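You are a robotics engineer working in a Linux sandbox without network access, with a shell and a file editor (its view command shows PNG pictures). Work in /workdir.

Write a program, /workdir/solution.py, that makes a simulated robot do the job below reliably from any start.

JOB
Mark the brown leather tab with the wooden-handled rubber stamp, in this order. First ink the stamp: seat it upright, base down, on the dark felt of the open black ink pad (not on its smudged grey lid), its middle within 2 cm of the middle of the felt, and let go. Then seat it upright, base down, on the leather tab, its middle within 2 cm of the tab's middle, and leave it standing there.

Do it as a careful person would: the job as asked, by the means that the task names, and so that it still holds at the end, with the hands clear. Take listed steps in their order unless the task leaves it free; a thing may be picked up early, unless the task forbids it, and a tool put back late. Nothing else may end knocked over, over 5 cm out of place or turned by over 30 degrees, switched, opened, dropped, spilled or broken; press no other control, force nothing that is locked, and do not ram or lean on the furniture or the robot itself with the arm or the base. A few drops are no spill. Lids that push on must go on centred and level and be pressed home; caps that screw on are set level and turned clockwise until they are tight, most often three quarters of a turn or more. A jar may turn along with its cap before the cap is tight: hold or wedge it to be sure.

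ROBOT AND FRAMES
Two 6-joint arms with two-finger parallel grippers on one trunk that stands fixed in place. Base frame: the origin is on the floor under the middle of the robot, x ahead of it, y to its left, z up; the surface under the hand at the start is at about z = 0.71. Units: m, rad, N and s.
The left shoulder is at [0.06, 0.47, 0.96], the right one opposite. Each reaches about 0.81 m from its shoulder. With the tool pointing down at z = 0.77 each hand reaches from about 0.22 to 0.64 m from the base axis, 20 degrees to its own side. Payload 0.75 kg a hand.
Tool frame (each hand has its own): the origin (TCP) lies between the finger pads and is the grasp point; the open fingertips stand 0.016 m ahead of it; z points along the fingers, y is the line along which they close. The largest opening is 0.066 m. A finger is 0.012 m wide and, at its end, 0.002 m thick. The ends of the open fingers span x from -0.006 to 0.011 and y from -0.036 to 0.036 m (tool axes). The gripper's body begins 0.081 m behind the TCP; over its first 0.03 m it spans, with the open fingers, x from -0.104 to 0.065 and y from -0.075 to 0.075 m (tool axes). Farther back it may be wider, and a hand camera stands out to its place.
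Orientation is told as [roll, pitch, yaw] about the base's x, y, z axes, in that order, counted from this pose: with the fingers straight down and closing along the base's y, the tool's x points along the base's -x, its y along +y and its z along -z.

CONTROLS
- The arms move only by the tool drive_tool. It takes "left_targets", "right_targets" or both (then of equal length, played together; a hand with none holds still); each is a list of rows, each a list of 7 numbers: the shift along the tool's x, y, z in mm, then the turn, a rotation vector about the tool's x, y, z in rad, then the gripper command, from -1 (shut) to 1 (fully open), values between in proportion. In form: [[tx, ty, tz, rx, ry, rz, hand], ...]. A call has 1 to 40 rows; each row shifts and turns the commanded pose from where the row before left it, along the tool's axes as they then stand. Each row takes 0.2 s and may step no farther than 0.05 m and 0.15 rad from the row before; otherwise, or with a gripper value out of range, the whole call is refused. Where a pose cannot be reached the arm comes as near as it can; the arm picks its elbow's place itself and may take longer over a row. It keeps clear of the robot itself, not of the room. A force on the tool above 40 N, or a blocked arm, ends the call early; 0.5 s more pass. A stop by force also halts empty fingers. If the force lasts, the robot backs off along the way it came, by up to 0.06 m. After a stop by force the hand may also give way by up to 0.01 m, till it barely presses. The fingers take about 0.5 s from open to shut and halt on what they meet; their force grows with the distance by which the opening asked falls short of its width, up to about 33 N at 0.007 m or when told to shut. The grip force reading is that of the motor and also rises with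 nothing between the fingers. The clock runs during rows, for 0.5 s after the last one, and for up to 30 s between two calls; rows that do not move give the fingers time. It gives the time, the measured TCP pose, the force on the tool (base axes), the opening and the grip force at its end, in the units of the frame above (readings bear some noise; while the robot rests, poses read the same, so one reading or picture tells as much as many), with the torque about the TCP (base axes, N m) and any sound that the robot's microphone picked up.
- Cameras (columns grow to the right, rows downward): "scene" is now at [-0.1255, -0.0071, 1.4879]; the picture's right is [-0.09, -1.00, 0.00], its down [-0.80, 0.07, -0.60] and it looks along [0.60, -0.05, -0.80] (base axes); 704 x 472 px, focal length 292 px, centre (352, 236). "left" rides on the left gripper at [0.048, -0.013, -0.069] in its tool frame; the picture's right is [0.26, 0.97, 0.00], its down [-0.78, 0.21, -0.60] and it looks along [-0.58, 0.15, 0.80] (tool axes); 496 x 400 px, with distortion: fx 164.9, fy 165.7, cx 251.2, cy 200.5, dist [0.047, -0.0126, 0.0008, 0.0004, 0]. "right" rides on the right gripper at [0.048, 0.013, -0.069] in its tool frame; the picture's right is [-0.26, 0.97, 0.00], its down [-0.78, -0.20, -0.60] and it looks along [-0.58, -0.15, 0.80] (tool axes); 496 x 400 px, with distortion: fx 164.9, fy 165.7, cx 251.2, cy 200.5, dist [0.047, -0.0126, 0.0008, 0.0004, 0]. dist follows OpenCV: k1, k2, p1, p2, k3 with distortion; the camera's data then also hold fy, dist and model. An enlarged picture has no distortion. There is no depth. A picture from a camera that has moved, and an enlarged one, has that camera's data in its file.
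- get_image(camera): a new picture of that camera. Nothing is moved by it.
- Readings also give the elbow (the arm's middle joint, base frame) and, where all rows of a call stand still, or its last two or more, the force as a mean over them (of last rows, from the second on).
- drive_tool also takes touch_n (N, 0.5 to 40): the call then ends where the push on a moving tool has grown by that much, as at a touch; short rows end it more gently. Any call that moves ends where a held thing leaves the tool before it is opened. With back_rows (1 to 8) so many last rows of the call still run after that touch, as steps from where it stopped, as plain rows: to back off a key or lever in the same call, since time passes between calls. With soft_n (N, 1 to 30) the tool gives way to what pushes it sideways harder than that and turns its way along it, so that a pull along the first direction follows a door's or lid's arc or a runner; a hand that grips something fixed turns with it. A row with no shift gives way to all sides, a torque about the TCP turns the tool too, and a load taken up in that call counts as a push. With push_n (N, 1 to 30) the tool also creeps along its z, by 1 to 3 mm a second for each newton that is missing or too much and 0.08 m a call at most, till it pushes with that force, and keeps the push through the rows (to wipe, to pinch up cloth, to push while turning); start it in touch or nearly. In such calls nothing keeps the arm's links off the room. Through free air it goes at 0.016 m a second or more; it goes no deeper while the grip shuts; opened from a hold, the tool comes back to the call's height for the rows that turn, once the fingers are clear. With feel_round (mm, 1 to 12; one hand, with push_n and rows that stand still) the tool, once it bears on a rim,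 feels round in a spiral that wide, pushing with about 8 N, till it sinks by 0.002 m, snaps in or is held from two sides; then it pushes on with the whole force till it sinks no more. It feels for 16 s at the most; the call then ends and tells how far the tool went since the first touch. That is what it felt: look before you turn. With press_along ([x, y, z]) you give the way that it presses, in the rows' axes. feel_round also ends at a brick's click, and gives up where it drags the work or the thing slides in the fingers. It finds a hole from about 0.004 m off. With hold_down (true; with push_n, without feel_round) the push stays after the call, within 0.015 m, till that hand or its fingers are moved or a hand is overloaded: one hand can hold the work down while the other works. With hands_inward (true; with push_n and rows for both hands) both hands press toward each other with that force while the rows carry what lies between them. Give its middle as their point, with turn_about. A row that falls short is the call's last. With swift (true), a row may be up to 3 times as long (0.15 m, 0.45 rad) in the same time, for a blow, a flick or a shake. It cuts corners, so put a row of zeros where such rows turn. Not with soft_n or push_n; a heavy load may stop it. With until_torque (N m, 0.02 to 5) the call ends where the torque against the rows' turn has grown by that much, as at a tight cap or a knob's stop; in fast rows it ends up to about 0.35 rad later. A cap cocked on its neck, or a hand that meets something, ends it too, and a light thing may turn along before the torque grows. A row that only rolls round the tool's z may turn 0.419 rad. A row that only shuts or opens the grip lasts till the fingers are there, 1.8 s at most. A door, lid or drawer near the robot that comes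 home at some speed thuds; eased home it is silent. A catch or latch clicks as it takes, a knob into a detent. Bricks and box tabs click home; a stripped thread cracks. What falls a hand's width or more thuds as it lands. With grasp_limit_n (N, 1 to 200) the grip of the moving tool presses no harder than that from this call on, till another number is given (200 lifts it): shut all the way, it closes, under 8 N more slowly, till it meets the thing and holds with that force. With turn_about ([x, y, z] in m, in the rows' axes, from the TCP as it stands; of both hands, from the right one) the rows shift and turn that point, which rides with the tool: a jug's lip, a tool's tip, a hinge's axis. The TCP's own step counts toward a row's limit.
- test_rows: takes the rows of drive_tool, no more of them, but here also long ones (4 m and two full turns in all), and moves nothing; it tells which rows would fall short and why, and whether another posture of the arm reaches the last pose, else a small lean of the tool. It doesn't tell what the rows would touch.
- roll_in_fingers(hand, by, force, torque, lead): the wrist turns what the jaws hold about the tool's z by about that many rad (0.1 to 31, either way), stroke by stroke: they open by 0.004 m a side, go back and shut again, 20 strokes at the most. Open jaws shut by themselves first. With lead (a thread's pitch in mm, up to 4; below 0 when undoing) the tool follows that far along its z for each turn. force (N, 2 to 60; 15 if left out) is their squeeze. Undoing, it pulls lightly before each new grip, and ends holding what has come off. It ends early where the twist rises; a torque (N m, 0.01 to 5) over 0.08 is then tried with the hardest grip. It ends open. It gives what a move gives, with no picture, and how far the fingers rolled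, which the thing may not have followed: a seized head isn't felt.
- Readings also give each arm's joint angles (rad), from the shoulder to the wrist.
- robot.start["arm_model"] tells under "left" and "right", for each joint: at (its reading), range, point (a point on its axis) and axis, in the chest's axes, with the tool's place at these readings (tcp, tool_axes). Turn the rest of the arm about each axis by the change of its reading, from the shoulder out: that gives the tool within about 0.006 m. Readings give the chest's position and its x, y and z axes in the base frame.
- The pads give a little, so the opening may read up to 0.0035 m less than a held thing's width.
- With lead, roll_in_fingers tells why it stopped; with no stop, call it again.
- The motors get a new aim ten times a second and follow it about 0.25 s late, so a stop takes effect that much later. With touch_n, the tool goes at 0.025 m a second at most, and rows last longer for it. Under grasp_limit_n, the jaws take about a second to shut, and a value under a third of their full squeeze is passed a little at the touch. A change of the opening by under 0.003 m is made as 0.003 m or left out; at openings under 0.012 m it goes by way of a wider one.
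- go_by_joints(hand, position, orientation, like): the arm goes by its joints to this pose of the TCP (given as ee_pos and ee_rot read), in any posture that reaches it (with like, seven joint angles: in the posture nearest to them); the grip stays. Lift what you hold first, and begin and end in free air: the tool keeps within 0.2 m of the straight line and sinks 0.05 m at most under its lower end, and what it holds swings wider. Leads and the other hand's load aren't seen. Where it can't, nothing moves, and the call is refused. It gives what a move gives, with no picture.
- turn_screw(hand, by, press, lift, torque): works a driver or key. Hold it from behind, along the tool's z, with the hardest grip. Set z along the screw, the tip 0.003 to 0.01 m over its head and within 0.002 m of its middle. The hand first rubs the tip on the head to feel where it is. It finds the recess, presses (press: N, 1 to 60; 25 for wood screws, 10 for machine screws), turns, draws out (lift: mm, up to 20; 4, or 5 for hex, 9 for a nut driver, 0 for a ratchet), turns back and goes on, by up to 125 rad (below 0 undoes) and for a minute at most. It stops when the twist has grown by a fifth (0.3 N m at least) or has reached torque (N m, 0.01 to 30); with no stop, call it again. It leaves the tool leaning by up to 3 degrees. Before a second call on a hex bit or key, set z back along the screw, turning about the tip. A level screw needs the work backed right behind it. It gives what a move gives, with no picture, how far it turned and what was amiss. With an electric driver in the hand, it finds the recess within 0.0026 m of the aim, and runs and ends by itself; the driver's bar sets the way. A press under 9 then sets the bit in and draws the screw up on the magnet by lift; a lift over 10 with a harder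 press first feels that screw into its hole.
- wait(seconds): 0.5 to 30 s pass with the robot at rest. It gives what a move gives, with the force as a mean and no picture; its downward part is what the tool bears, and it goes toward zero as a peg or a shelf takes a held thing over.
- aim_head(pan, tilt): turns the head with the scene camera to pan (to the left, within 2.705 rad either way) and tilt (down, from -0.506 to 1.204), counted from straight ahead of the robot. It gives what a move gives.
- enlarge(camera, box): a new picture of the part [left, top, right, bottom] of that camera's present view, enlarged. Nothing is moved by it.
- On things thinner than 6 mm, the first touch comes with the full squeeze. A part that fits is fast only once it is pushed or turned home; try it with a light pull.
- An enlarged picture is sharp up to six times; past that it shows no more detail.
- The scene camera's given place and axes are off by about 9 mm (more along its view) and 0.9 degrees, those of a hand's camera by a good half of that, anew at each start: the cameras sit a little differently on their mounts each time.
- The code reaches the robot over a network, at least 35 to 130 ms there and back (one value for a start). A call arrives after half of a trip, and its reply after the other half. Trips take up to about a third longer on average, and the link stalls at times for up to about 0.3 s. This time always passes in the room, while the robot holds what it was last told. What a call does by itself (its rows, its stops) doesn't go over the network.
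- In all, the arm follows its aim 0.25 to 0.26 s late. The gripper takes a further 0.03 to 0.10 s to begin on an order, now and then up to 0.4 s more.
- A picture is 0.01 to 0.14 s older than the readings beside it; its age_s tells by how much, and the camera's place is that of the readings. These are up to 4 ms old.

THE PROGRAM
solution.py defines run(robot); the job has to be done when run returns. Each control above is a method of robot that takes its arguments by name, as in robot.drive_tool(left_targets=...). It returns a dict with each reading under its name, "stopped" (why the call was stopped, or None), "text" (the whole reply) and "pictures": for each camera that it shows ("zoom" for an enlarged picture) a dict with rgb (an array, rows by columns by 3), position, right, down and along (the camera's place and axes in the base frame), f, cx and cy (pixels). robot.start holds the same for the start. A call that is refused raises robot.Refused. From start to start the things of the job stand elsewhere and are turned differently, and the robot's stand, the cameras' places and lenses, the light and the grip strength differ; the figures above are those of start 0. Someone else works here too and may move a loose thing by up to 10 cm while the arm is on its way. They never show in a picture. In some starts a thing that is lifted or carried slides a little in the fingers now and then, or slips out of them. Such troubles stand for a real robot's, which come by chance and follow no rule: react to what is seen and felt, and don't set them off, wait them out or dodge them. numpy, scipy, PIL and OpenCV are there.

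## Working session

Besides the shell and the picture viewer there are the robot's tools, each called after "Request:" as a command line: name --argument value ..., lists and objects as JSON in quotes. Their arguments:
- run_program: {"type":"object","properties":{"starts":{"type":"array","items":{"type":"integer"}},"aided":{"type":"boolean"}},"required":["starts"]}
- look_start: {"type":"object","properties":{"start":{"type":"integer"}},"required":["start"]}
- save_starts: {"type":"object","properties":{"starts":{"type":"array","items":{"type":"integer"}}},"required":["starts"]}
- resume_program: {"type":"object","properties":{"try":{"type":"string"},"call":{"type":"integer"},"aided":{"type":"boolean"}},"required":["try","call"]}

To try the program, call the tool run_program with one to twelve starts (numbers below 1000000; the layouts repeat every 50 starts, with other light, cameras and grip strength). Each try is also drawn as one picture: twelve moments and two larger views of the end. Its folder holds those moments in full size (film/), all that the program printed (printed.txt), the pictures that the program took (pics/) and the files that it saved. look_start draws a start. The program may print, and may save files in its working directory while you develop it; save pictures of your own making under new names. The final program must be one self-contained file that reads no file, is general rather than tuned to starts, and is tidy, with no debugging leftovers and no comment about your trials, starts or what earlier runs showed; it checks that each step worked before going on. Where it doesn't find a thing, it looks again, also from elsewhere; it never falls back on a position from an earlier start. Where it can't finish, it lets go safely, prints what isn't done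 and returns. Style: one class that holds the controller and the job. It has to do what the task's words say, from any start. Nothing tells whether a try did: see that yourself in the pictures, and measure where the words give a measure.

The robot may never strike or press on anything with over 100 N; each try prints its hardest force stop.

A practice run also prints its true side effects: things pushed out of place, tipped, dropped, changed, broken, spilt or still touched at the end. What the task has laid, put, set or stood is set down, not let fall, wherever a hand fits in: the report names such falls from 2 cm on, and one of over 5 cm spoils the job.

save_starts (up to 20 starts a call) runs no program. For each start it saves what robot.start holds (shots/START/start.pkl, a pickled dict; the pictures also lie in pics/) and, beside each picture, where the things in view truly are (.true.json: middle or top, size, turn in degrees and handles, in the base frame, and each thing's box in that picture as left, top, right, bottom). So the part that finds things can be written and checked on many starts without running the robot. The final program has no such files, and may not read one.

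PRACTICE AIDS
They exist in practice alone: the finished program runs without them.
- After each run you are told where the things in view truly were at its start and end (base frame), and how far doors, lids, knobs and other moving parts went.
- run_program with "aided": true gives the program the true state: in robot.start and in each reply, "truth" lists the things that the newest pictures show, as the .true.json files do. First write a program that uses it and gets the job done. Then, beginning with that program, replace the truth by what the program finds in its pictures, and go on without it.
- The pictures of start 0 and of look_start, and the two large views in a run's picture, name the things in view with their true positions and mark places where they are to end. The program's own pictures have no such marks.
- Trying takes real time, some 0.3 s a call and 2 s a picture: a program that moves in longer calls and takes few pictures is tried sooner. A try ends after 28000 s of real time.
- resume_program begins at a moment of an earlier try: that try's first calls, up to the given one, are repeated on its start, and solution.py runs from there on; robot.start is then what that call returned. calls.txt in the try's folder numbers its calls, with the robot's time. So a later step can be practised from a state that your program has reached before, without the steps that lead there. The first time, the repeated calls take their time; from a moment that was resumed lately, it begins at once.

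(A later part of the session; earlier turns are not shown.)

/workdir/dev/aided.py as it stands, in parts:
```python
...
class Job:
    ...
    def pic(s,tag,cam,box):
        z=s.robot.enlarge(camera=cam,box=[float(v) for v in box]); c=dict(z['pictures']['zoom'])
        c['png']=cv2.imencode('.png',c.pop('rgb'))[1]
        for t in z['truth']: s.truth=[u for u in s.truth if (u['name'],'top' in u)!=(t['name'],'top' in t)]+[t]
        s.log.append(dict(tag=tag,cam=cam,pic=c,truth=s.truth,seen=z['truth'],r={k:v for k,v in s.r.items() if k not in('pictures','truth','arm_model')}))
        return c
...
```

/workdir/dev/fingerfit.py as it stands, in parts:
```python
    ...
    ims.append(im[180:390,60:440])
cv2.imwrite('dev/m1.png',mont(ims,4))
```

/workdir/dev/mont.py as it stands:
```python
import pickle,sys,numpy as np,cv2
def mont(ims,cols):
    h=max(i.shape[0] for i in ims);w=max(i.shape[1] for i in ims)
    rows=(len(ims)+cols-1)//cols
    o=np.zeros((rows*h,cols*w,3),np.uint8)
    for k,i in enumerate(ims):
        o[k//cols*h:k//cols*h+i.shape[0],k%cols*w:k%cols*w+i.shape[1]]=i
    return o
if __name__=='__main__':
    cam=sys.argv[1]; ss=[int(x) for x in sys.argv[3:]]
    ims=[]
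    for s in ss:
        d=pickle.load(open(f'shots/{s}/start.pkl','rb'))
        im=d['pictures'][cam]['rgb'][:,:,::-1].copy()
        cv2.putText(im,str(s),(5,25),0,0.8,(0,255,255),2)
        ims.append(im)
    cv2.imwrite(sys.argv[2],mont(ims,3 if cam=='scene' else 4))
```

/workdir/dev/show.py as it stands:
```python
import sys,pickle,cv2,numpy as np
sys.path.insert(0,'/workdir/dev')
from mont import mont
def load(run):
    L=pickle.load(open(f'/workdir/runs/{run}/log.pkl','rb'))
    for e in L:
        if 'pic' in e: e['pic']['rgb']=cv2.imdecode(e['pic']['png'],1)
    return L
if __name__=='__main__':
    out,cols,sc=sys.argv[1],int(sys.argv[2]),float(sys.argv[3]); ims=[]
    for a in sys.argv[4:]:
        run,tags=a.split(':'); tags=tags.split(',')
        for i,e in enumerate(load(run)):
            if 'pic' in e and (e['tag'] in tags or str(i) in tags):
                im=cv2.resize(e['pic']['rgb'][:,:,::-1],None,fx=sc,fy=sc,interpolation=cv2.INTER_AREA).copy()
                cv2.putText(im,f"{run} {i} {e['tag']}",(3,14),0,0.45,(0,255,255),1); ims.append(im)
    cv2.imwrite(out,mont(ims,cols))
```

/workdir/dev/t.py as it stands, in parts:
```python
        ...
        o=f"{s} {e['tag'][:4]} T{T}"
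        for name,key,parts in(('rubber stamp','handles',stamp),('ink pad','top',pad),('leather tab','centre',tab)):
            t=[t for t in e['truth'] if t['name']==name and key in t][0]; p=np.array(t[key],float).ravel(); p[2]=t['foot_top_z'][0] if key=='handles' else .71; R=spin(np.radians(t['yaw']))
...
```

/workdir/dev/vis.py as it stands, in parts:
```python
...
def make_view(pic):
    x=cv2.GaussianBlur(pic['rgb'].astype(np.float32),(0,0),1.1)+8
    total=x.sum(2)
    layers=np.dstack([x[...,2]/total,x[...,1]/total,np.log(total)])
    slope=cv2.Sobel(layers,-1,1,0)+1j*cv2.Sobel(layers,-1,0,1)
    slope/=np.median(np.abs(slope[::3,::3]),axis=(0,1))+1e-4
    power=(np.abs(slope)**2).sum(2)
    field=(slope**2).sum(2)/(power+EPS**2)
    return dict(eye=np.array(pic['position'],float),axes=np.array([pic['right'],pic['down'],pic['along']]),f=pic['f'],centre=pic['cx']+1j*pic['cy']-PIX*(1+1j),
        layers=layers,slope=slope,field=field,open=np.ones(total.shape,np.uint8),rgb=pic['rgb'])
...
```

```bash
cd /workdir; cat > dev/part1.py <<'E'
"""Ink the rubber stamp on its pad, then leave it standing on the leather tab.

Things are found by matching the outlines of small 3-D models in the pictures: the scene camera
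gives their rough places, a hand's camera guides the last centimetres. A pose is a pair
(rotation matrix, position), and a pixel is a complex number, column + 1j * row.
"""
from types import SimpleNamespace

import cv2
import numpy as np
from scipy.spatial.transform import Rotation

UP = np.array([0.0, 0.0, 1.0])
DOWN = np.diag([-1.0, 1.0, -1.0])
TABLE = 0.71
SIDES = {'left': 1, 'right': -1}


# Geometry

def turn(vector):
    return Rotation.from_rotvec(vector).as_matrix()


def turn_between(start, end):
    return Rotation.from_matrix(end @ start.T).as_rotvec()


def placed(points, pose):
    return points @ pose[0].T + pose[1]


def compose(outer, inner):
    return outer[0] @ inner[0], placed(inner[1], outer)


def inverse(pose):
    return pose[0].T, -pose[1] @ pose[0]


def shifted(pose, shift):
    return pose[0], pose[1] + shift


def apart(a, b):
    """Level distance between two poses."""
    return np.linalg.norm((a[1] - b[1])[:2])


def lean(pose):
    return np.arccos(np.clip(pose[0][2, 2], -1, 1))


def grid(xs, ys, z=0.0):
    return np.array([[x, y, z] for x in xs for y in ys])


# Models: convex parts, nearest the top first, given in mm from the middle of the underside

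def slab(length, width, corner, layers, y=0):
    """A box with round corners; layers are (height, inset)."""
    return np.array([[sx * (length / 2 - corner + (corner - inset) * np.cos(a)),
                      sy * (width / 2 - corner + (corner - inset) * np.sin(a)) + y, z]
                     for z, inset in layers for sx in (1, -1) for sy in (1, -1)
                     for a in np.linspace(0, np.pi / 2, 5)]) / 1000


def lathe(profile):
    """A turned part; the profile is (radius, height)."""
    return np.array([[r * np.cos(a), r * np.sin(a), z] for r, z in profile
                     for a in np.arange(24) * np.pi / 12]) / 1000


def patch(length, width, z, y=0):
    return grid(np.linspace(-length, length, 6) / 2000,
                (np.linspace(-width, width, 4) / 2 + y) / 1000, z / 1000)


def rests(step, span, pitch=(0, 0, 0), height=0):
    """Poses in which a thing can rest on a level top, turned in steps of degrees."""
    return [(turn(UP * yaw) @ turn(np.radians(pitch)), UP * height / 1000)
            for yaw in np.radians(np.arange(0, span, step))]


# A tint is (red over green, green over blue, brightness), as logarithms, less the table's own.
STAMP = SimpleNamespace(
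    name='stamp', step=0.003, tint=(-0.11, -0.37, 0.25), tint_range=(0.08, 0.18, 0.3),
    parts=[lathe([(16 * np.cos(a), 62 + 16 * np.sin(a)) for a in np.radians(range(0, 90, 17))]
                 + [(15.4, 57), (11.5, 49), (7.5, 39)]),
           lathe([(8.7, 18.5), (8.4, 21.5), (7.5, 36), (7.5, 42)]),
           slab(62, 31.5, 3.5, [(4, 3.5), (5, 1), (7.5, 0), (15, 0), (17.5, 1), (18.5, 3.5)])],
    skin=np.vstack([patch(48, 18, 14)[::2], patch(14, 14, 62)[::2]]),
    rests=rests(12, 180) + rests(12, 360, (90, 0, 0), 16) + rests(12, 360, (0, 109, 0), 35))
PAD = SimpleNamespace(
    name='ink pad', step=0.005, tint=(-0.36, -0.75, -0.3), tint_range=(0.13, 0.25, 0.8),
    parts=[slab(108.5, 69, 3, [(0, 0), (16, 0)]), slab(108.5, 72.5, 3, [(0, 0), (8, 0)], 72)],
    skin=np.vstack([patch(88, 50, 14), patch(88, 50, 2, 72)]),
    rests=rests(6, 360), seat=0.014)
TAB = SimpleNamespace(
    name='leather tab', step=0.003, tint=(-0.05, -0.57, -0.2), tint_range=(0.08, 0.2, 0.3),
    parts=[slab(70, 30, 8, [(0, 0), (3, 0)])], skin=patch(56, 18, 3),
    rests=rests(12, 180), seat=0.003)
KNOB = UP * 0.062

# Tool frame: outline of the open +y fingertip, the whole finger, and corners of the gripper's body.
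FINGERTIP = np.array([[12.3, 40.9, 0], [9, 33.3, 16], [-1, 33.3, 16], [-9.9, 35.7, -8]]) / 1000
FINGER = np.array([[10, 32, 17], [-2, 32, 17], [10, 36, 17], [23, 66, -42], [20, 36, -42],
                   [-26, 36, -50], [-26, 70, -50]]) / 1000
BODY = np.array([[x, y, z] for x in (-104, 65) for y in (-50, 50) for z in (-81, -110)]
                + [[0, y, z] for y in (-85, 85) for z in (-50, -110)]) / 1000
DECK = grid((0.05, 0.18), (-0.6, 0.6), 0.86)


# Pictures

def make_view(picture):
    """A picture's camera, its colours against the table's, and its edges against its grain."""
    rgb = cv2.GaussianBlur(picture['rgb'].astype(np.float32), (0, 0), 1.1) + 8
    red, green, blue = rgb.transpose(2, 0, 1)
    total = red + green + blue
    layers = np.dstack([blue / total, green / total, np.log(total)])
    slope = cv2.Sobel(layers, -1, 1, 0) + 1j * cv2.Sobel(layers, -1, 0, 1)
    slope /= np.median(np.abs(slope[::3, ::3]), axis=(0, 1)) + 1e-4
    colour = np.log(np.dstack([red / green, green / blue, total]))
    warmth = colour[..., 0] + colour[..., 1]
    table = np.median(colour[warmth >= np.percentile(warmth, 70)], axis=0)
    return SimpleNamespace(
        eye=np.array(picture['position'], float), f=picture['f'],
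        axes=np.array([picture['right'], picture['down'], picture['along']]),
        centre=complex(picture['cx'] - 0.5, picture['cy'] - 0.5), slope=slope, tint=colour - table,
        field=(slope ** 2).sum(2) / ((np.abs(slope) ** 2).sum(2) + 16),
        clear=np.ones(total.shape, np.float32))


def project(view, points):
    c = (points - view.eye) @ view.axes.T
    return view.centre + view.f * (c[..., 0] + 1j * c[..., 1]) / np.maximum(c[..., 2], 0.005)


def sample(image, pixels):
    if np.iscomplexobj(image):
        pairs = image.view(np.float32).reshape(*image.shape[:2], -1)
        return sample(pairs, pixels).view(np.complex64).reshape(pixels.shape + image.shape[2:])
    maps = [np.atleast_2d(part).astype(np.float32) for part in (pixels.real, pixels.imag)]
    return cv2.remap(image, *maps, cv2.INTER_LINEAR).reshape(pixels.shape + image.shape[2:])


def hull(pixels):
    corners = np.c_[pixels.real, pixels.imag].astype(np.float32)
    return cv2.convexHull(corners, returnPoints=False).ravel()


def hiding(view, parts, pose=(np.eye(3), np.zeros(3))):
    """The view without what these parts hide."""
    clear = view.clear.copy()
    for part in parts:
        pixels = project(view, placed(part, pose))
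        pixels = pixels[hull(pixels)]
        corners = np.c_[pixels.real, pixels.imag].round().astype(np.int32)
        cv2.fillConvexPoly(clear, corners, 0)
        cv2.polylines(clear, [corners], True, 0, 5)
    return SimpleNamespace(**{**vars(view), 'clear': clear})


def likeness(tint, middle, spread):
    """1 where the colour is within the range, falling to 0 outside it."""
    excess = np.maximum(np.abs(tint - np.float32(middle)) / np.float32(spread) - 1, 0)
    return np.exp(-2 * (excess ** 2).sum(-1))


def outline(view, model, pose, count):
    """Points on the model's outline and the outline's normals in the picture."""
    rims = []
    for part in model.parts:
        points = placed(part, pose)
        pixels = project(view, points)
        order = hull(pixels)
        order = np.r_[order, order[0]]
        rims.append((points[order], pixels[order], np.diff(pixels[order])))
    gap = sum(np.abs(sides).sum() for _, _, sides in rims) / count
    found, normals = [], []
    for i, (corners, _, sides) in enumerate(rims):
        run = np.r_[0, np.cumsum(np.abs(sides))]
        marks = np.arange(gap / 2, run[-1], gap)
        k = np.searchsorted(run, marks) - 1
        share = (marks - run[k]) / np.abs(sides[k])
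        points = corners[k] + share[:, None] * (corners[k + 1] - corners[k])
        pixels = project(view, points)[:, None]
        keep = np.ones(len(points), bool)
        for _, rim, walls in rims[:i]:
            keep &= (((pixels - rim[:-1]) * np.conj(walls)).imag / np.abs(walls)).min(1) < -1.5
        found.append(points[keep])
        normals.append((-1j * sides[k] / np.abs(sides[k]))[keep])
    return np.vstack(found), np.concatenate(normals)


def edges(view, pixels, normals, reach):
    """For each outline pixel, the way to the best edge along its normal and that edge's weight."""
    steps = np.arange(-int(2.5 * reach) - 1, int(2.5 * reach) + 1.1, 0.5)
    probes = pixels[:, None] + normals[:, None] * steps
    slope = sample(view.slope, probes) * np.conj(normals)[:, None, None]
    across = (slope.real ** 2).sum(2)
    weight = np.maximum(across - (slope.imag ** 2).sum(2), 0) / (across + 16)
    weight *= (across > np.roll(across, 1, 1)) & (across >= np.roll(across, -1, 1))
    weight *= (sample(view.clear, probes) > 0.99) & (sample(view.clear, pixels) > 0.99)[:, None]
    merit = weight * across ** 0.15 * np.exp(-0.5 * (steps / reach) ** 2)
    rows, k = np.arange(len(pixels)), merit[:, 1:-1].argmax(1) + 1
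    a, b, c = across[rows, k - 1], across[rows, k], across[rows, k + 1]
    return steps[k] + 0.25 * np.clip((a - c) / (a - 2 * b + c - 1e-9), -1, 1), weight[rows, k]


def align(view, trace, pose, spread, reaches=(8, 6, 5, 4, 3, 2, 2, 1.5)):
    """Draw an outline, trace(pose), onto the edges; spread tells how well the pose is known.

    Gives the new pose, how well the visible outline matches, and the share that is visible.
    """
    start, firmness = pose, np.array(spread) ** -2.0
    for reach in reaches:
        points, normals = trace(pose)
        offset, weight = edges(view, project(view, points), normals, reach)
        c = (points - view.eye) @ view.axes.T
        depthwise = -(normals.real * c[:, 0] + normals.imag * c[:, 1]) / c[:, 2]
        pull = np.c_[normals.real, normals.imag, depthwise] * view.f / c[:, 2:] @ view.axes
        gain = np.c_[pull, np.cross(points - pose[1], pull)]
        back = np.r_[start[1] - pose[1], turn_between(pose[0], start[0])]
        change = np.zeros(6)
        for _ in range(4):
            weighted = gain.T * weight / (4 + (4 * (offset - gain @ change) / reach) ** 2)
            change = np.linalg.solve(weighted @ gain + np.diag(firmness),
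                                     weighted @ offset + back * firmness)
        pose = turn(change[3:]) @ pose[0], pose[1] + change[:3]
    points, normals = trace(pose)
    pixels = project(view, points)
    offset, weight = edges(view, pixels, normals, 1.5)
    visible = sample(view.clear, pixels) > 0.99
    match = (weight * np.exp(-0.5 * (offset / 1.2) ** 2)).sum() / max(visible.sum(), 1)
    return pose, match, visible.mean()


def fit(view, model, pose, spread):
    """Refine a pose; the score weighs outline, colour and how much of the thing is in sight."""
    pose, match, visible = align(view, lambda at: outline(view, model, at, 160), pose, spread)
    skin = project(view, placed(model.skin, pose))
    clear = sample(view.clear, skin)
    alike = likeness(sample(view.tint, skin), model.tint, model.tint_range)
    colour = (alike @ clear + 0.5) / (clear.sum() + 1)
    score = match * min(1, colour / 0.7) * min(1, visible / 0.6) ** 0.5
    return SimpleNamespace(pose=pose, score=score, visible=visible, view=view)


def search(view, model, poses, spots, spread, keep=8):
    """The best fit of the model in one of these poses, with its middle over one of the spots."""
    distance = np.linalg.norm(spots.mean(0) - view.eye)
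    blur = 0.6 * model.step * view.f / distance
    field = cv2.GaussianBlur(np.dstack([view.field.real, view.field.imag]) * view.clear[..., None],
                             (0, 0), blur).view(np.complex64)[..., 0]
    alike = likeness(view.tint, model.tint, model.tint_range) * view.clear
    near = cv2.blur(alike, (int(6 * blur),) * 2)
    spots = spots[sample(near, project(view, spots[:, None] + UP * 0.01)[:, 0]) > 0.15] \
        if len(spots) < 32000 else spots
    cells = np.round((spots[:, :2] - spots[:, :2].mean(0)) / (0.3 * distance)) @ [1, 1000]
    leads = []
    for cell in np.unique(cells):
        group = spots[cells == cell]
        middle = group.mean(0)
        shifts = (group - middle)[:, None]
        for turned, lift in poses:
            pose = turned, middle + lift - turned @ model.skin.mean(0) * [1, 1, 0]
            points, normals = outline(view, model, pose, 56)
            pixels = project(view, points + shifts)
            match = (sample(field, pixels) * np.conj(normals ** 2)).real.sum(1)
            match /= np.maximum(sample(view.clear, pixels).sum(1), 0.6 * len(points))
            skin = project(view, placed(model.skin, pose) + shifts)
            match *= sample(alike, skin).sum(1) / np.maximum(sample(view.clear, skin).sum(1), 6)
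            k = match.argmax()
            leads.append((match[k], shifted(pose, shifts[k, 0])))
    leads.sort(key=lambda lead: -lead[0])
    fits = [fit(view, model, pose, spread) for _, pose in leads[:keep]]
    return max(fits, key=lambda found: found.score, default=SimpleNamespace(score=0))
E
cat > dev/ev1.py <<'E'
import sys,time; sys.path.insert(0,'dev')
from show import load,mont
from part1 import *
np.set_printoptions(precision=1,suppress=True,linewidth=200)
def truth(e,m):
    name,key={'stamp':('rubber stamp','handles'),'ink pad':('ink pad','top'),'leather tab':('leather tab','centre')}[m.name]
    t=[t for t in e['truth'] if t['name']==name and key in t][0]; return np.array(t[key],float).ravel(),t
SC=(.01,.01,.003,.02,.02,.15)
for s in range(6):
    for e in load(f'005_start{s}'):
        if not e['tag'].startswith('survey'): continue
        v=hiding(make_view(e['pic']),[DECK]); o=f"{s} {e['tag']}"
        for m in (PAD,STAMP,TAB):
            t0=time.time()
            y0=.2 if (v.axes[2]@[0,1,0])>-.5 and project(v,np.array([.4,.2,.73])).real>300 else -.2
            spots=grid(np.arange(.18,.66,m.step),np.arange(y0-.28,y0+.28,m.step),TABLE)
            f=search(v,m,m.rests,spots,SC); P,t=truth(e,m)
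            o+=f" | {m.name[:3]} {f.score:.2f}"
            if f.score>0:
                q=placed(KNOB,f.pose) if m is STAMP else f.pose[1]
                o+=f" v{f.visible:.1f} {np.linalg.norm((q-P)[:2])*1000:4.0f} {np.degrees(lean(f.pose)):3.0f} {time.time()-t0:.1f}s"
                if m is STAMP and f.score>.5: v=hiding(v,m.parts,f.pose)
        print(o,flush=True)
E
OMP_NUM_THREADS=1 python3 dev/ev1.py
```

```text
0 survey0 | ink 0.60 v1.0  357   1 1.3s | sta 0.52 v0.6    2   0 4.2s | lea 0.48 v1.0  503   1 0.5s
0 survey0 | ink 0.77 v0.7   65   1 1.0s | sta 0.36 v0.5   27 109 4.1s | lea 0.78 v1.0    8   3 0.5s
0 survey1 | ink 0.59 v1.0  414   3 1.4s | sta 0.22 v1.0  278  90 4.3s | lea 0.46 v1.0  511   1 0.5s
0 survey1 | ink 0.70 v0.7    4   0 1.0s | sta 0.77 v1.0    9   1 4.2s | lea 0.78 v1.0    8   3 0.5s
0 survey2 | ink 0.60 v1.0  357   1 1.4s | sta 0.25 v1.0  492  90 4.2s | lea 0.47 v1.0  503   1 0.5s
0 survey2 | ink 0.77 v0.7    4   1 1.0s | sta 0.77 v1.0    7   0 3.7s | lea 0.45 v0.8  435   0 0.5s
1 survey0 | ink 0.61 v0.8  284   0 1.2s | sta 0.74 v1.0   19   1 3.8s | lea 0.37 v1.0  470   1 0.5s
1 survey0 | ink 0.87 v1.0   14   1 1.0s | sta 0.28 v1.0  505  90 3.5s | lea 0.96 v0.7   11   0 0.4s
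1 survey1 | ink 0.58 v0.8  290   0 1.3s | sta 0.62 v1.0   17  90 3.7s | lea 0.36 v1.0  469   1 0.5s
1 survey1 | ink 0.87 v1.0   14   1 1.1s | sta 0.29 v0.9   22  90 3.5s | lea 0.96 v0.7   11   0 0.4s
2 survey0 | ink 0.78 v0.9   22   0 1.3s | sta 0.65 v1.0   17   1 3.8s | lea 0.32 v1.0  402   1 0.6s
2 survey0 | ink 0.82 v0.9   22   0 1.3s | sta 0.28 v1.0  195   0 3.2s | lea 0.86 v0.5   20   0 0.4s
2 survey1 | ink 0.71 v0.9   21   1 1.3s | sta 0.68 v1.0   26   1 4.0s | lea 0.35 v1.0  401   1 0.6s
2 survey1 | ink 0.69 v0.9   21   1 1.2s | sta 0.71 v1.0   26   1 3.3s | lea 0.87 v0.5   20   0 0.4s
2 survey2 | ink 0.80 v0.9   22   0 1.3s | sta 0.28 v1.0  309  90 3.8s | lea 0.34 v1.0  403   1 0.6s
2 survey2 | ink 0.81 v0.9   22   0 1.1s | sta 0.71 v0.7   20   1 3.0s | lea 0.39 v0.7  222   0 0.3s
3 survey0 | ink 0.84 v0.6   22   0 1.2s | sta 0.67 v1.0   19   1 3.8s | lea 0.38 v1.0  490   1 0.5s
3 survey0 | ink 0.84 v1.0   24   1 1.2s | sta 0.29 v1.0  472 109 2.9s | lea 0.94 v1.0   24   0 0.4s
3 survey1 | ink 0.84 v0.6   23   0 1.3s | sta 0.37 v0.8  181   0 3.9s | lea 0.41 v1.0  491   1 0.5s
3 survey1 | ink 0.76 v1.0   24   1 1.2s | sta 0.66 v1.0   29   1 3.1s | lea 0.94 v1.0   24   0 0.3s
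3 survey2 | ink 0.85 v0.6   22   0 1.2s | sta 0.36 v0.8  276   0 3.8s | lea 0.42 v1.0  490   1 0.5s
3 survey2 | ink 0.84 v1.0   24   1 1.2s | sta 0.77 v1.0   25   1 2.9s | lea 0.54 v0.7  219   0 0.3s
4 survey0 | ink 0.88 v1.0   12   1 1.2s | sta 0.67 v1.0   12   1 4.2s | lea 0.40 v1.0  409   1 0.5s
4 survey0 | ink 0.89 v1.0   12   1 1.1s | sta 0.29 v0.7  107  90 3.6s | lea 0.95 v1.0   12   0 0.4s
4 survey1 | ink 0.84 v1.0   12   1 1.2s | sta 0.76 v1.0   16   1 4.0s | lea 0.36 v1.0  410   0 0.5s
4 survey1 | ink 0.87 v1.0   12   1 1.0s | sta 0.77 v1.0   16   1 3.4s | lea 0.95 v1.0   11   0 0.4s
4 survey2 | ink 0.88 v1.0   12   1 1.1s | sta 0.27 v0.9  292  90 3.9s | lea 0.38 v1.0  410   0 0.5s
4 survey2 | ink 0.88 v1.0   12   1 1.0s | sta 0.79 v1.0   12   1 3.6s | lea 0.66 v0.4  180   0 0.5s
5 survey0 | ink 0.81 v0.8    3   1 1.5s | sta 0.78 v1.0    4   0 3.4s | lea 0.35 v1.0  388   0 0.4s
5 survey0 | ink 0.88 v1.0    3   1 1.4s | sta 0.28 v0.6  173  90 2.0s | lea 0.96 v1.0    1   0 0.3s
5 survey1 | ink 0.75 v0.8   67   0 1.6s | sta 0.63 v1.0   11   1 3.4s | lea 0.34 v1.0  654   0 0.5s
5 survey1 | ink 0.81 v1.0    3   1 1.5s | sta 0.64 v1.0   11   0 2.2s | lea 0.96 v1.0    1   0 0.2s
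5 survey2 | ink 0.82 v0.8    3   1 1.6s | sta 0.24 v1.0  597   0 3.5s | lea 0.35 v1.0  395   0 0.4s
5 survey2 | ink 0.87 v1.0    3   1 1.2s | sta 0.76 v1.0    1   1 1.9s | lea 0.46 v1.0  170   0 0.2s
```

```bash
cd /workdir; cat > dev/dr.py <<'E'
import cv2,numpy as np
from part1 import *
def draw(im,v,m,pose,col=(0,255,0)):
    for q in project(v,outline(v,m,pose,120)[0]): cv2.circle(im,(int(round(q.real)),int(round(q.imag))),1,col,-1)
def base(pic,v):
    im=pic['rgb'][:,:,::-1].copy(); im[v.clear<.5]=(im[v.clear<.5]*[1,.6,.6]+[40,0,0]).clip(0,255); return im
E
cat > dev/t.py <<'E'
import sys,time; sys.path.insert(0,'dev')
from show import load,mont
from dr import *
SC=(.01,.01,.003,.02,.02,.15); ims=[]
for s,i in((0,0),(0,1),(4,-1),(3,-1),(1,-2),(5,14)):
    e=load(f'005_start{s}')[i]
    v=hiding(make_view(e['pic']),[DECK]); im=base(e['pic'],v)
    for m,c in ((PAD,(0,255,0)),(STAMP,(255,255,0)),(TAB,(0,0,255))):
        y0=.2 if project(v,np.array([.4,.2,.73])).real>300 else -.2
        spots=grid(np.arange(.18,.66,m.step),np.arange(y0-.28,y0+.28,m.step),TABLE)
        f=search(v,m,m.rests,spots,SC); draw(im,v,m,f.pose,c); q=project(v,f.pose[1]); cv2.putText(im,'%.2f'%f.score,(int(q.real)+40,int(q.imag)),0,.6,c,2)
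        if m is STAMP and f.score>.5: v=hiding(v,m.parts,f.pose)
    ims.append(im)
cv2.imwrite('dev/m1.png',mont(ims,2))
E
OMP_NUM_THREADS=1 python3 dev/t.py
```

```text
(no output)
```

View /workdir/dev/m1.png

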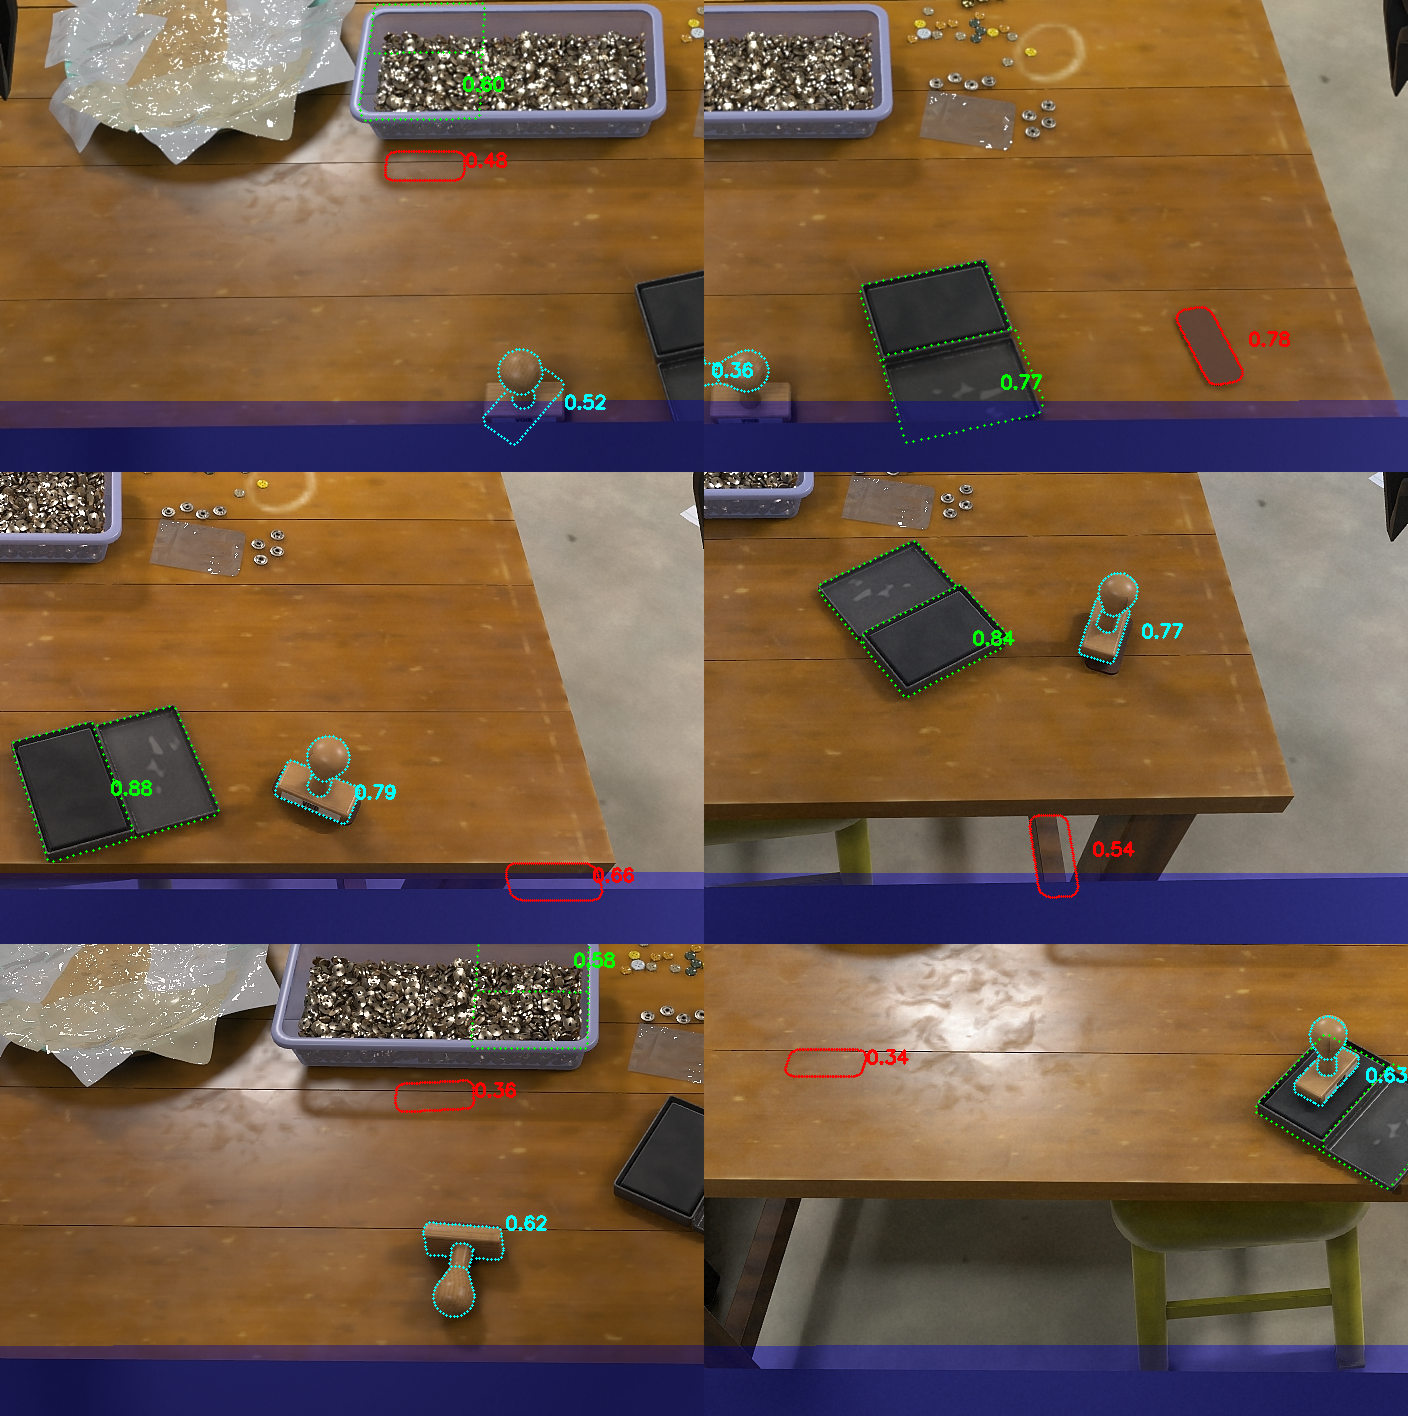

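```bash
cd /workdir; python3 - <<'E'
s=open('dev/part1.py').read()
s=s.replace("DECK = grid((0.05, 0.18),","DECK = grid((0.05, 0.17),")
s=s.replace("""    table = np.median(colour[warmth >= np.percentile(warmth, 70)], axis=0)
""","""    colour -= np.median(colour[warmth >= np.percentile(warmth, 70)], axis=0)
    power = (np.abs(slope) ** 2).sum(2)
    roughness = cv2.medianBlur((10 * np.log1p(power)).astype(np.uint8), 21) / np.float32(10)
""")
s=s.replace("""slope=slope, tint=colour - table,
        field=(slope ** 2).sum(2) / ((np.abs(slope) ** 2).sum(2) + 16),
        clear=np.ones(total.shape, np.float32))""","""slope=slope,
        field=(slope ** 2).sum(2) / (power + 16), tint=np.dstack([colour, roughness]),
        clear=np.ones(total.shape, np.float32))""")
s=s.replace("tint=(-0.11, -0.37, 0.25), tint_range=(0.08, 0.18, 0.3)","tint=(-0.11, -0.37, 0.25, 2), tint_range=(0.08, 0.18, 0.3, 3)")
s=s.replace("tint=(-0.36, -0.75, -0.3), tint_range=(0.13, 0.25, 0.8)","tint=(-0.36, -0.75, -0.3, 2), tint_range=(0.13, 0.25, 0.8, 2)")
s=s.replace("tint=(-0.05, -0.57, -0.2), tint_range=(0.08, 0.2, 0.3)","tint=(-0.05, -0.57, -0.2, 2), tint_range=(0.08, 0.2, 0.3, 2)")
s=s.replace("""    spots = spots[sample(near, project(view, spots[:, None] + UP * 0.01)[:, 0]) > 0.15] \\
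        if len(spots) < 32000 else spots
""","")
s=s.replace("""        group = spots[cells == cell]
        middle""","""        group = spots[cells == cell]
        group = group[sample(near, project(view, group + UP * 0.01)) > 0.15]
        if len(group) == 0:
            continue
        middle""")
s=s.replace("min(1, visible / 0.6) ** 0.5","min(1, visible / 0.7) ** 0.7")
open('dev/part1.py','w').write(s)
E
cat > dev/t.py <<'E'
import sys,time; sys.path.insert(0,'dev')
from show import load,mont
from dr import *
np.set_printoptions(precision=2,suppress=True,linewidth=200)
SC=(.01,.01,.003,.02,.02,.15); HC=(.01,.01,.01,.07,.07,.15)
def tool(r,h): return Rotation.from_euler('xyz',r[h+'_ee_rot']).as_matrix()@DOWN,np.array(r[h+'_ee_pos'])
def fingers(o): return [(FINGER+[0,(o-.066)/2,0])*[1,s,1] for s in(1,-1)]
FLIP=(turn(UP*np.pi),np.array([0,.0735,0]))
def cues(v,pose):
    out=[]
    for z,y in((.014,0),(.002,.072)):
        px=project(v,placed(grid(np.linspace(-.04,.04,41),np.linspace(-.022,.022,23)+y,z),pose)).reshape(41,23)
        t=sample(v.tint,px); ok=(likeness(t,PAD.tint,PAD.tint_range)>.5)&(sample(v.clear,px)>.99)
        ok=cv2.erode(ok.astype(np.uint8),np.ones((3,3)))>0
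        b=t[...,2]; top=cv2.morphologyEx(b,cv2.MORPH_TOPHAT,np.ones((7,7)))
        out.append([ok.mean(),np.median(b[ok]),np.percentile(top[ok],95)] if ok.sum()>20 else [0,0,0])
    return np.array(out).T.ravel()
for s in range(6):
    for e in load(f'005_start{s}'):
        if e['tag'] not in('survey0','survey1','far','view','over','lifted','after'): continue
        v=make_view(e['pic']); h=e['cam']
        v=hiding(v,[DECK]) if h=='scene' else hiding(v,fingers(e['r'][h+'_opening']),tool(e['r'],h))
        t=[t for t in e['truth'] if t['name']=='ink pad' and 'top' in t][0]; p=np.array(t['top'])*[1,1,0]+UP*TABLE; R=turn(UP*np.radians(t['yaw']))
        g=np.arange(-.035,.036,.005)
        f=search(v,PAD,[(turn(UP*a)@R,UP*0) for a in(-.07,0,.07)],grid(g,g)+p+R@[0,.036,0],SC if h=='scene' else HC)
        if f.score<.5: continue
        f2=fit(v,PAD,compose(f.pose,FLIP),SC if h=='scene' else HC)
        px=project(v,placed(PAD.skin,f.pose))
        print(s,e['tag'][:7].ljust(7),'%.2f %.2f v%.1f'%(f.score,f2.score,f.visible),cues(v,f.pose),'rough %.1f'%np.median(sample(v.tint,px)[:,3]))
E
OMP_NUM_THREADS=1 python3 dev/t.py
```

```text
0 survey0 0.74 0.76 v0.8 [ 1.    0.83 -0.58 -0.41  0.05  0.2 ] rough 1.5
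0 far     0.75 0.70 v0.7 [ 0.04  1.   -0.47  0.49  0.07  0.03] rough 1.5
0 lifted  0.56 0.54 v0.4 [0.   1.   0.   0.71 0.   0.02] rough 1.8
0 over    0.63 0.67 v0.6 [ 0.18  0.83 -0.77 -0.27  0.08  0.22] rough 1.4
0 after   0.84 0.77 v0.8 [ 0.24  0.98 -0.83 -0.22  0.25  0.21] rough 1.6
0 survey1 0.69 0.62 v0.8 [ 0.41  0.83 -0.82 -0.43  0.23  0.19] rough 2.1
0 far     0.85 0.70 v1.0 [ 0.22  1.   -0.82 -0.12  0.16  0.15] rough 1.7
0 lifted  0.80 0.67 v0.8 [ 0.1   1.   -0.61 -0.04  0.07  0.11] rough 1.5
1 survey0 0.59 0.59 v0.4 [ 0.89  0.   -0.4   0.    0.04  0.  ] rough 0.0
1 survey0 0.88 0.78 v1.0 [ 1.    1.   -0.45 -0.2   0.03  0.19] rough 1.6
1 view    0.66 0.51 v0.6 [ 0.5   0.73 -0.25  0.79  0.06  0.03] rough 1.4
1 survey1 0.59 0.59 v0.4 [ 0.89  0.   -0.39  0.    0.04  0.  ] rough 0.0
1 survey1 0.87 0.77 v1.0 [ 1.    1.   -0.45 -0.2   0.04  0.2 ] rough 1.5
2 survey0 0.74 0.65 v1.0 [ 1.    1.   -0.63 -0.23  0.07  0.18] rough 1.7
2 survey0 0.78 0.67 v1.0 [ 1.    1.   -0.65 -0.25  0.07  0.19] rough 2.1
2 over    0.72 0.68 v0.6 [ 0.25  0.88 -0.84 -0.24  0.2   0.19] rough 1.4
2 after   0.77 0.72 v0.8 [ 0.26  1.   -0.87 -0.24  0.18  0.15] rough 1.5
2 survey1 0.69 0.62 v1.0 [ 0.34  1.   -0.91 -0.3   0.19  0.16] rough 2.0
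2 survey1 0.67 0.62 v1.0 [ 0.35  1.   -0.92 -0.31  0.2   0.16] rough 2.5
2 far     0.89 0.78 v1.0 [ 0.24  1.   -0.77 -0.17  0.15  0.19] rough 1.7
2 lifted  0.78 0.71 v0.9 [ 0.22  1.   -0.59 -0.23  0.09  0.16] rough 1.5
3 survey0 0.75 0.52 v0.6 [ 0.38  0.95 -0.4  -0.15  0.04  0.18] rough 1.3
3 survey0 0.84 0.60 v1.0 [ 1.    1.   -0.41 -0.17  0.05  0.17] rough 1.9
3 after   0.63 0.54 v0.8 [ 0.38  0.59 -0.65  0.13  0.15  0.08] rough 1.4
3 survey1 0.76 0.51 v0.6 [ 0.23  0.95 -0.64 -0.15  0.14  0.18] rough 1.4
3 survey1 0.76 0.49 v1.0 [ 0.54  0.96 -0.66 -0.17  0.14  0.19] rough 2.7
3 far     0.81 0.71 v0.9 [ 0.41  0.98 -0.75 -0.05  0.17  0.16] rough 1.7
3 lifted  0.53 0.43 v0.8 [ 0.63  0.03 -0.55 -0.01  0.1   0.03] rough 2.2
4 survey0 0.87 0.69 v1.0 [ 1.    1.   -0.6  -0.22  0.05  0.18] rough 1.6
4 survey0 0.89 0.72 v1.0 [ 1.    1.   -0.63 -0.25  0.06  0.17] rough 1.9
4 far     0.65 0.61 v0.5 [ 0.87  0.4  -0.58  0.15  0.07  0.18] rough 1.7
4 view    0.60 0.60 v0.6 [ 1.    0.09 -0.76 -0.19  0.08  0.12] rough 1.5
4 after   0.79 0.69 v1.0 [ 0.27  0.87 -0.74  0.07  0.17  0.09] rough 1.7
4 survey1 0.84 0.63 v1.0 [ 0.33  1.   -0.85 -0.24  0.21  0.19] rough 2.1
4 survey1 0.87 0.68 v1.0 [ 0.35  1.   -0.86 -0.26  0.21  0.17] rough 2.4
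4 far     0.90 0.88 v0.9 [ 0.26  1.   -0.78 -0.17  0.28  0.2 ] rough 1.5
4 lifted  0.82 0.73 v0.8 [ 0.24  1.   -0.71 -0.13  0.07  0.2 ] rough 1.2
4 after   0.84 0.79 v0.8 [ 0.73  1.   -0.21 -0.19  0.02  0.18] rough 1.5
5 survey0 0.81 0.82 v0.8 [ 1.    0.75 -0.42 -0.21  0.04  0.1 ] rough 1.4
5 survey0 0.88 0.72 v1.0 [ 1.    1.   -0.41 -0.19  0.04  0.2 ] rough 1.8
5 far     0.88 0.62 v1.0 [1.   0.97 0.06 0.26 0.01 0.03] rough 2.3
5 over    0.66 0.56 v0.6 [ 0.34  0.73 -0.72  0.34  0.12  0.07] rough 1.0
5 after   0.72 0.58 v0.6 [ 0.24  0.83 -0.9   0.2   0.5   0.08] rough 1.2
5 survey1 0.74 0.68 v0.8 [ 0.48  0.68 -0.67 -0.27  0.18  0.13] rough 2.2
5 survey1 0.81 0.65 v1.0 [ 0.42  1.   -0.67 -0.2   0.25  0.2 ] rough 2.9
5 far     0.61 0.61 v0.5 [ 0.31  0.11 -0.81 -0.13  0.25  0.05] rough 1.1
```

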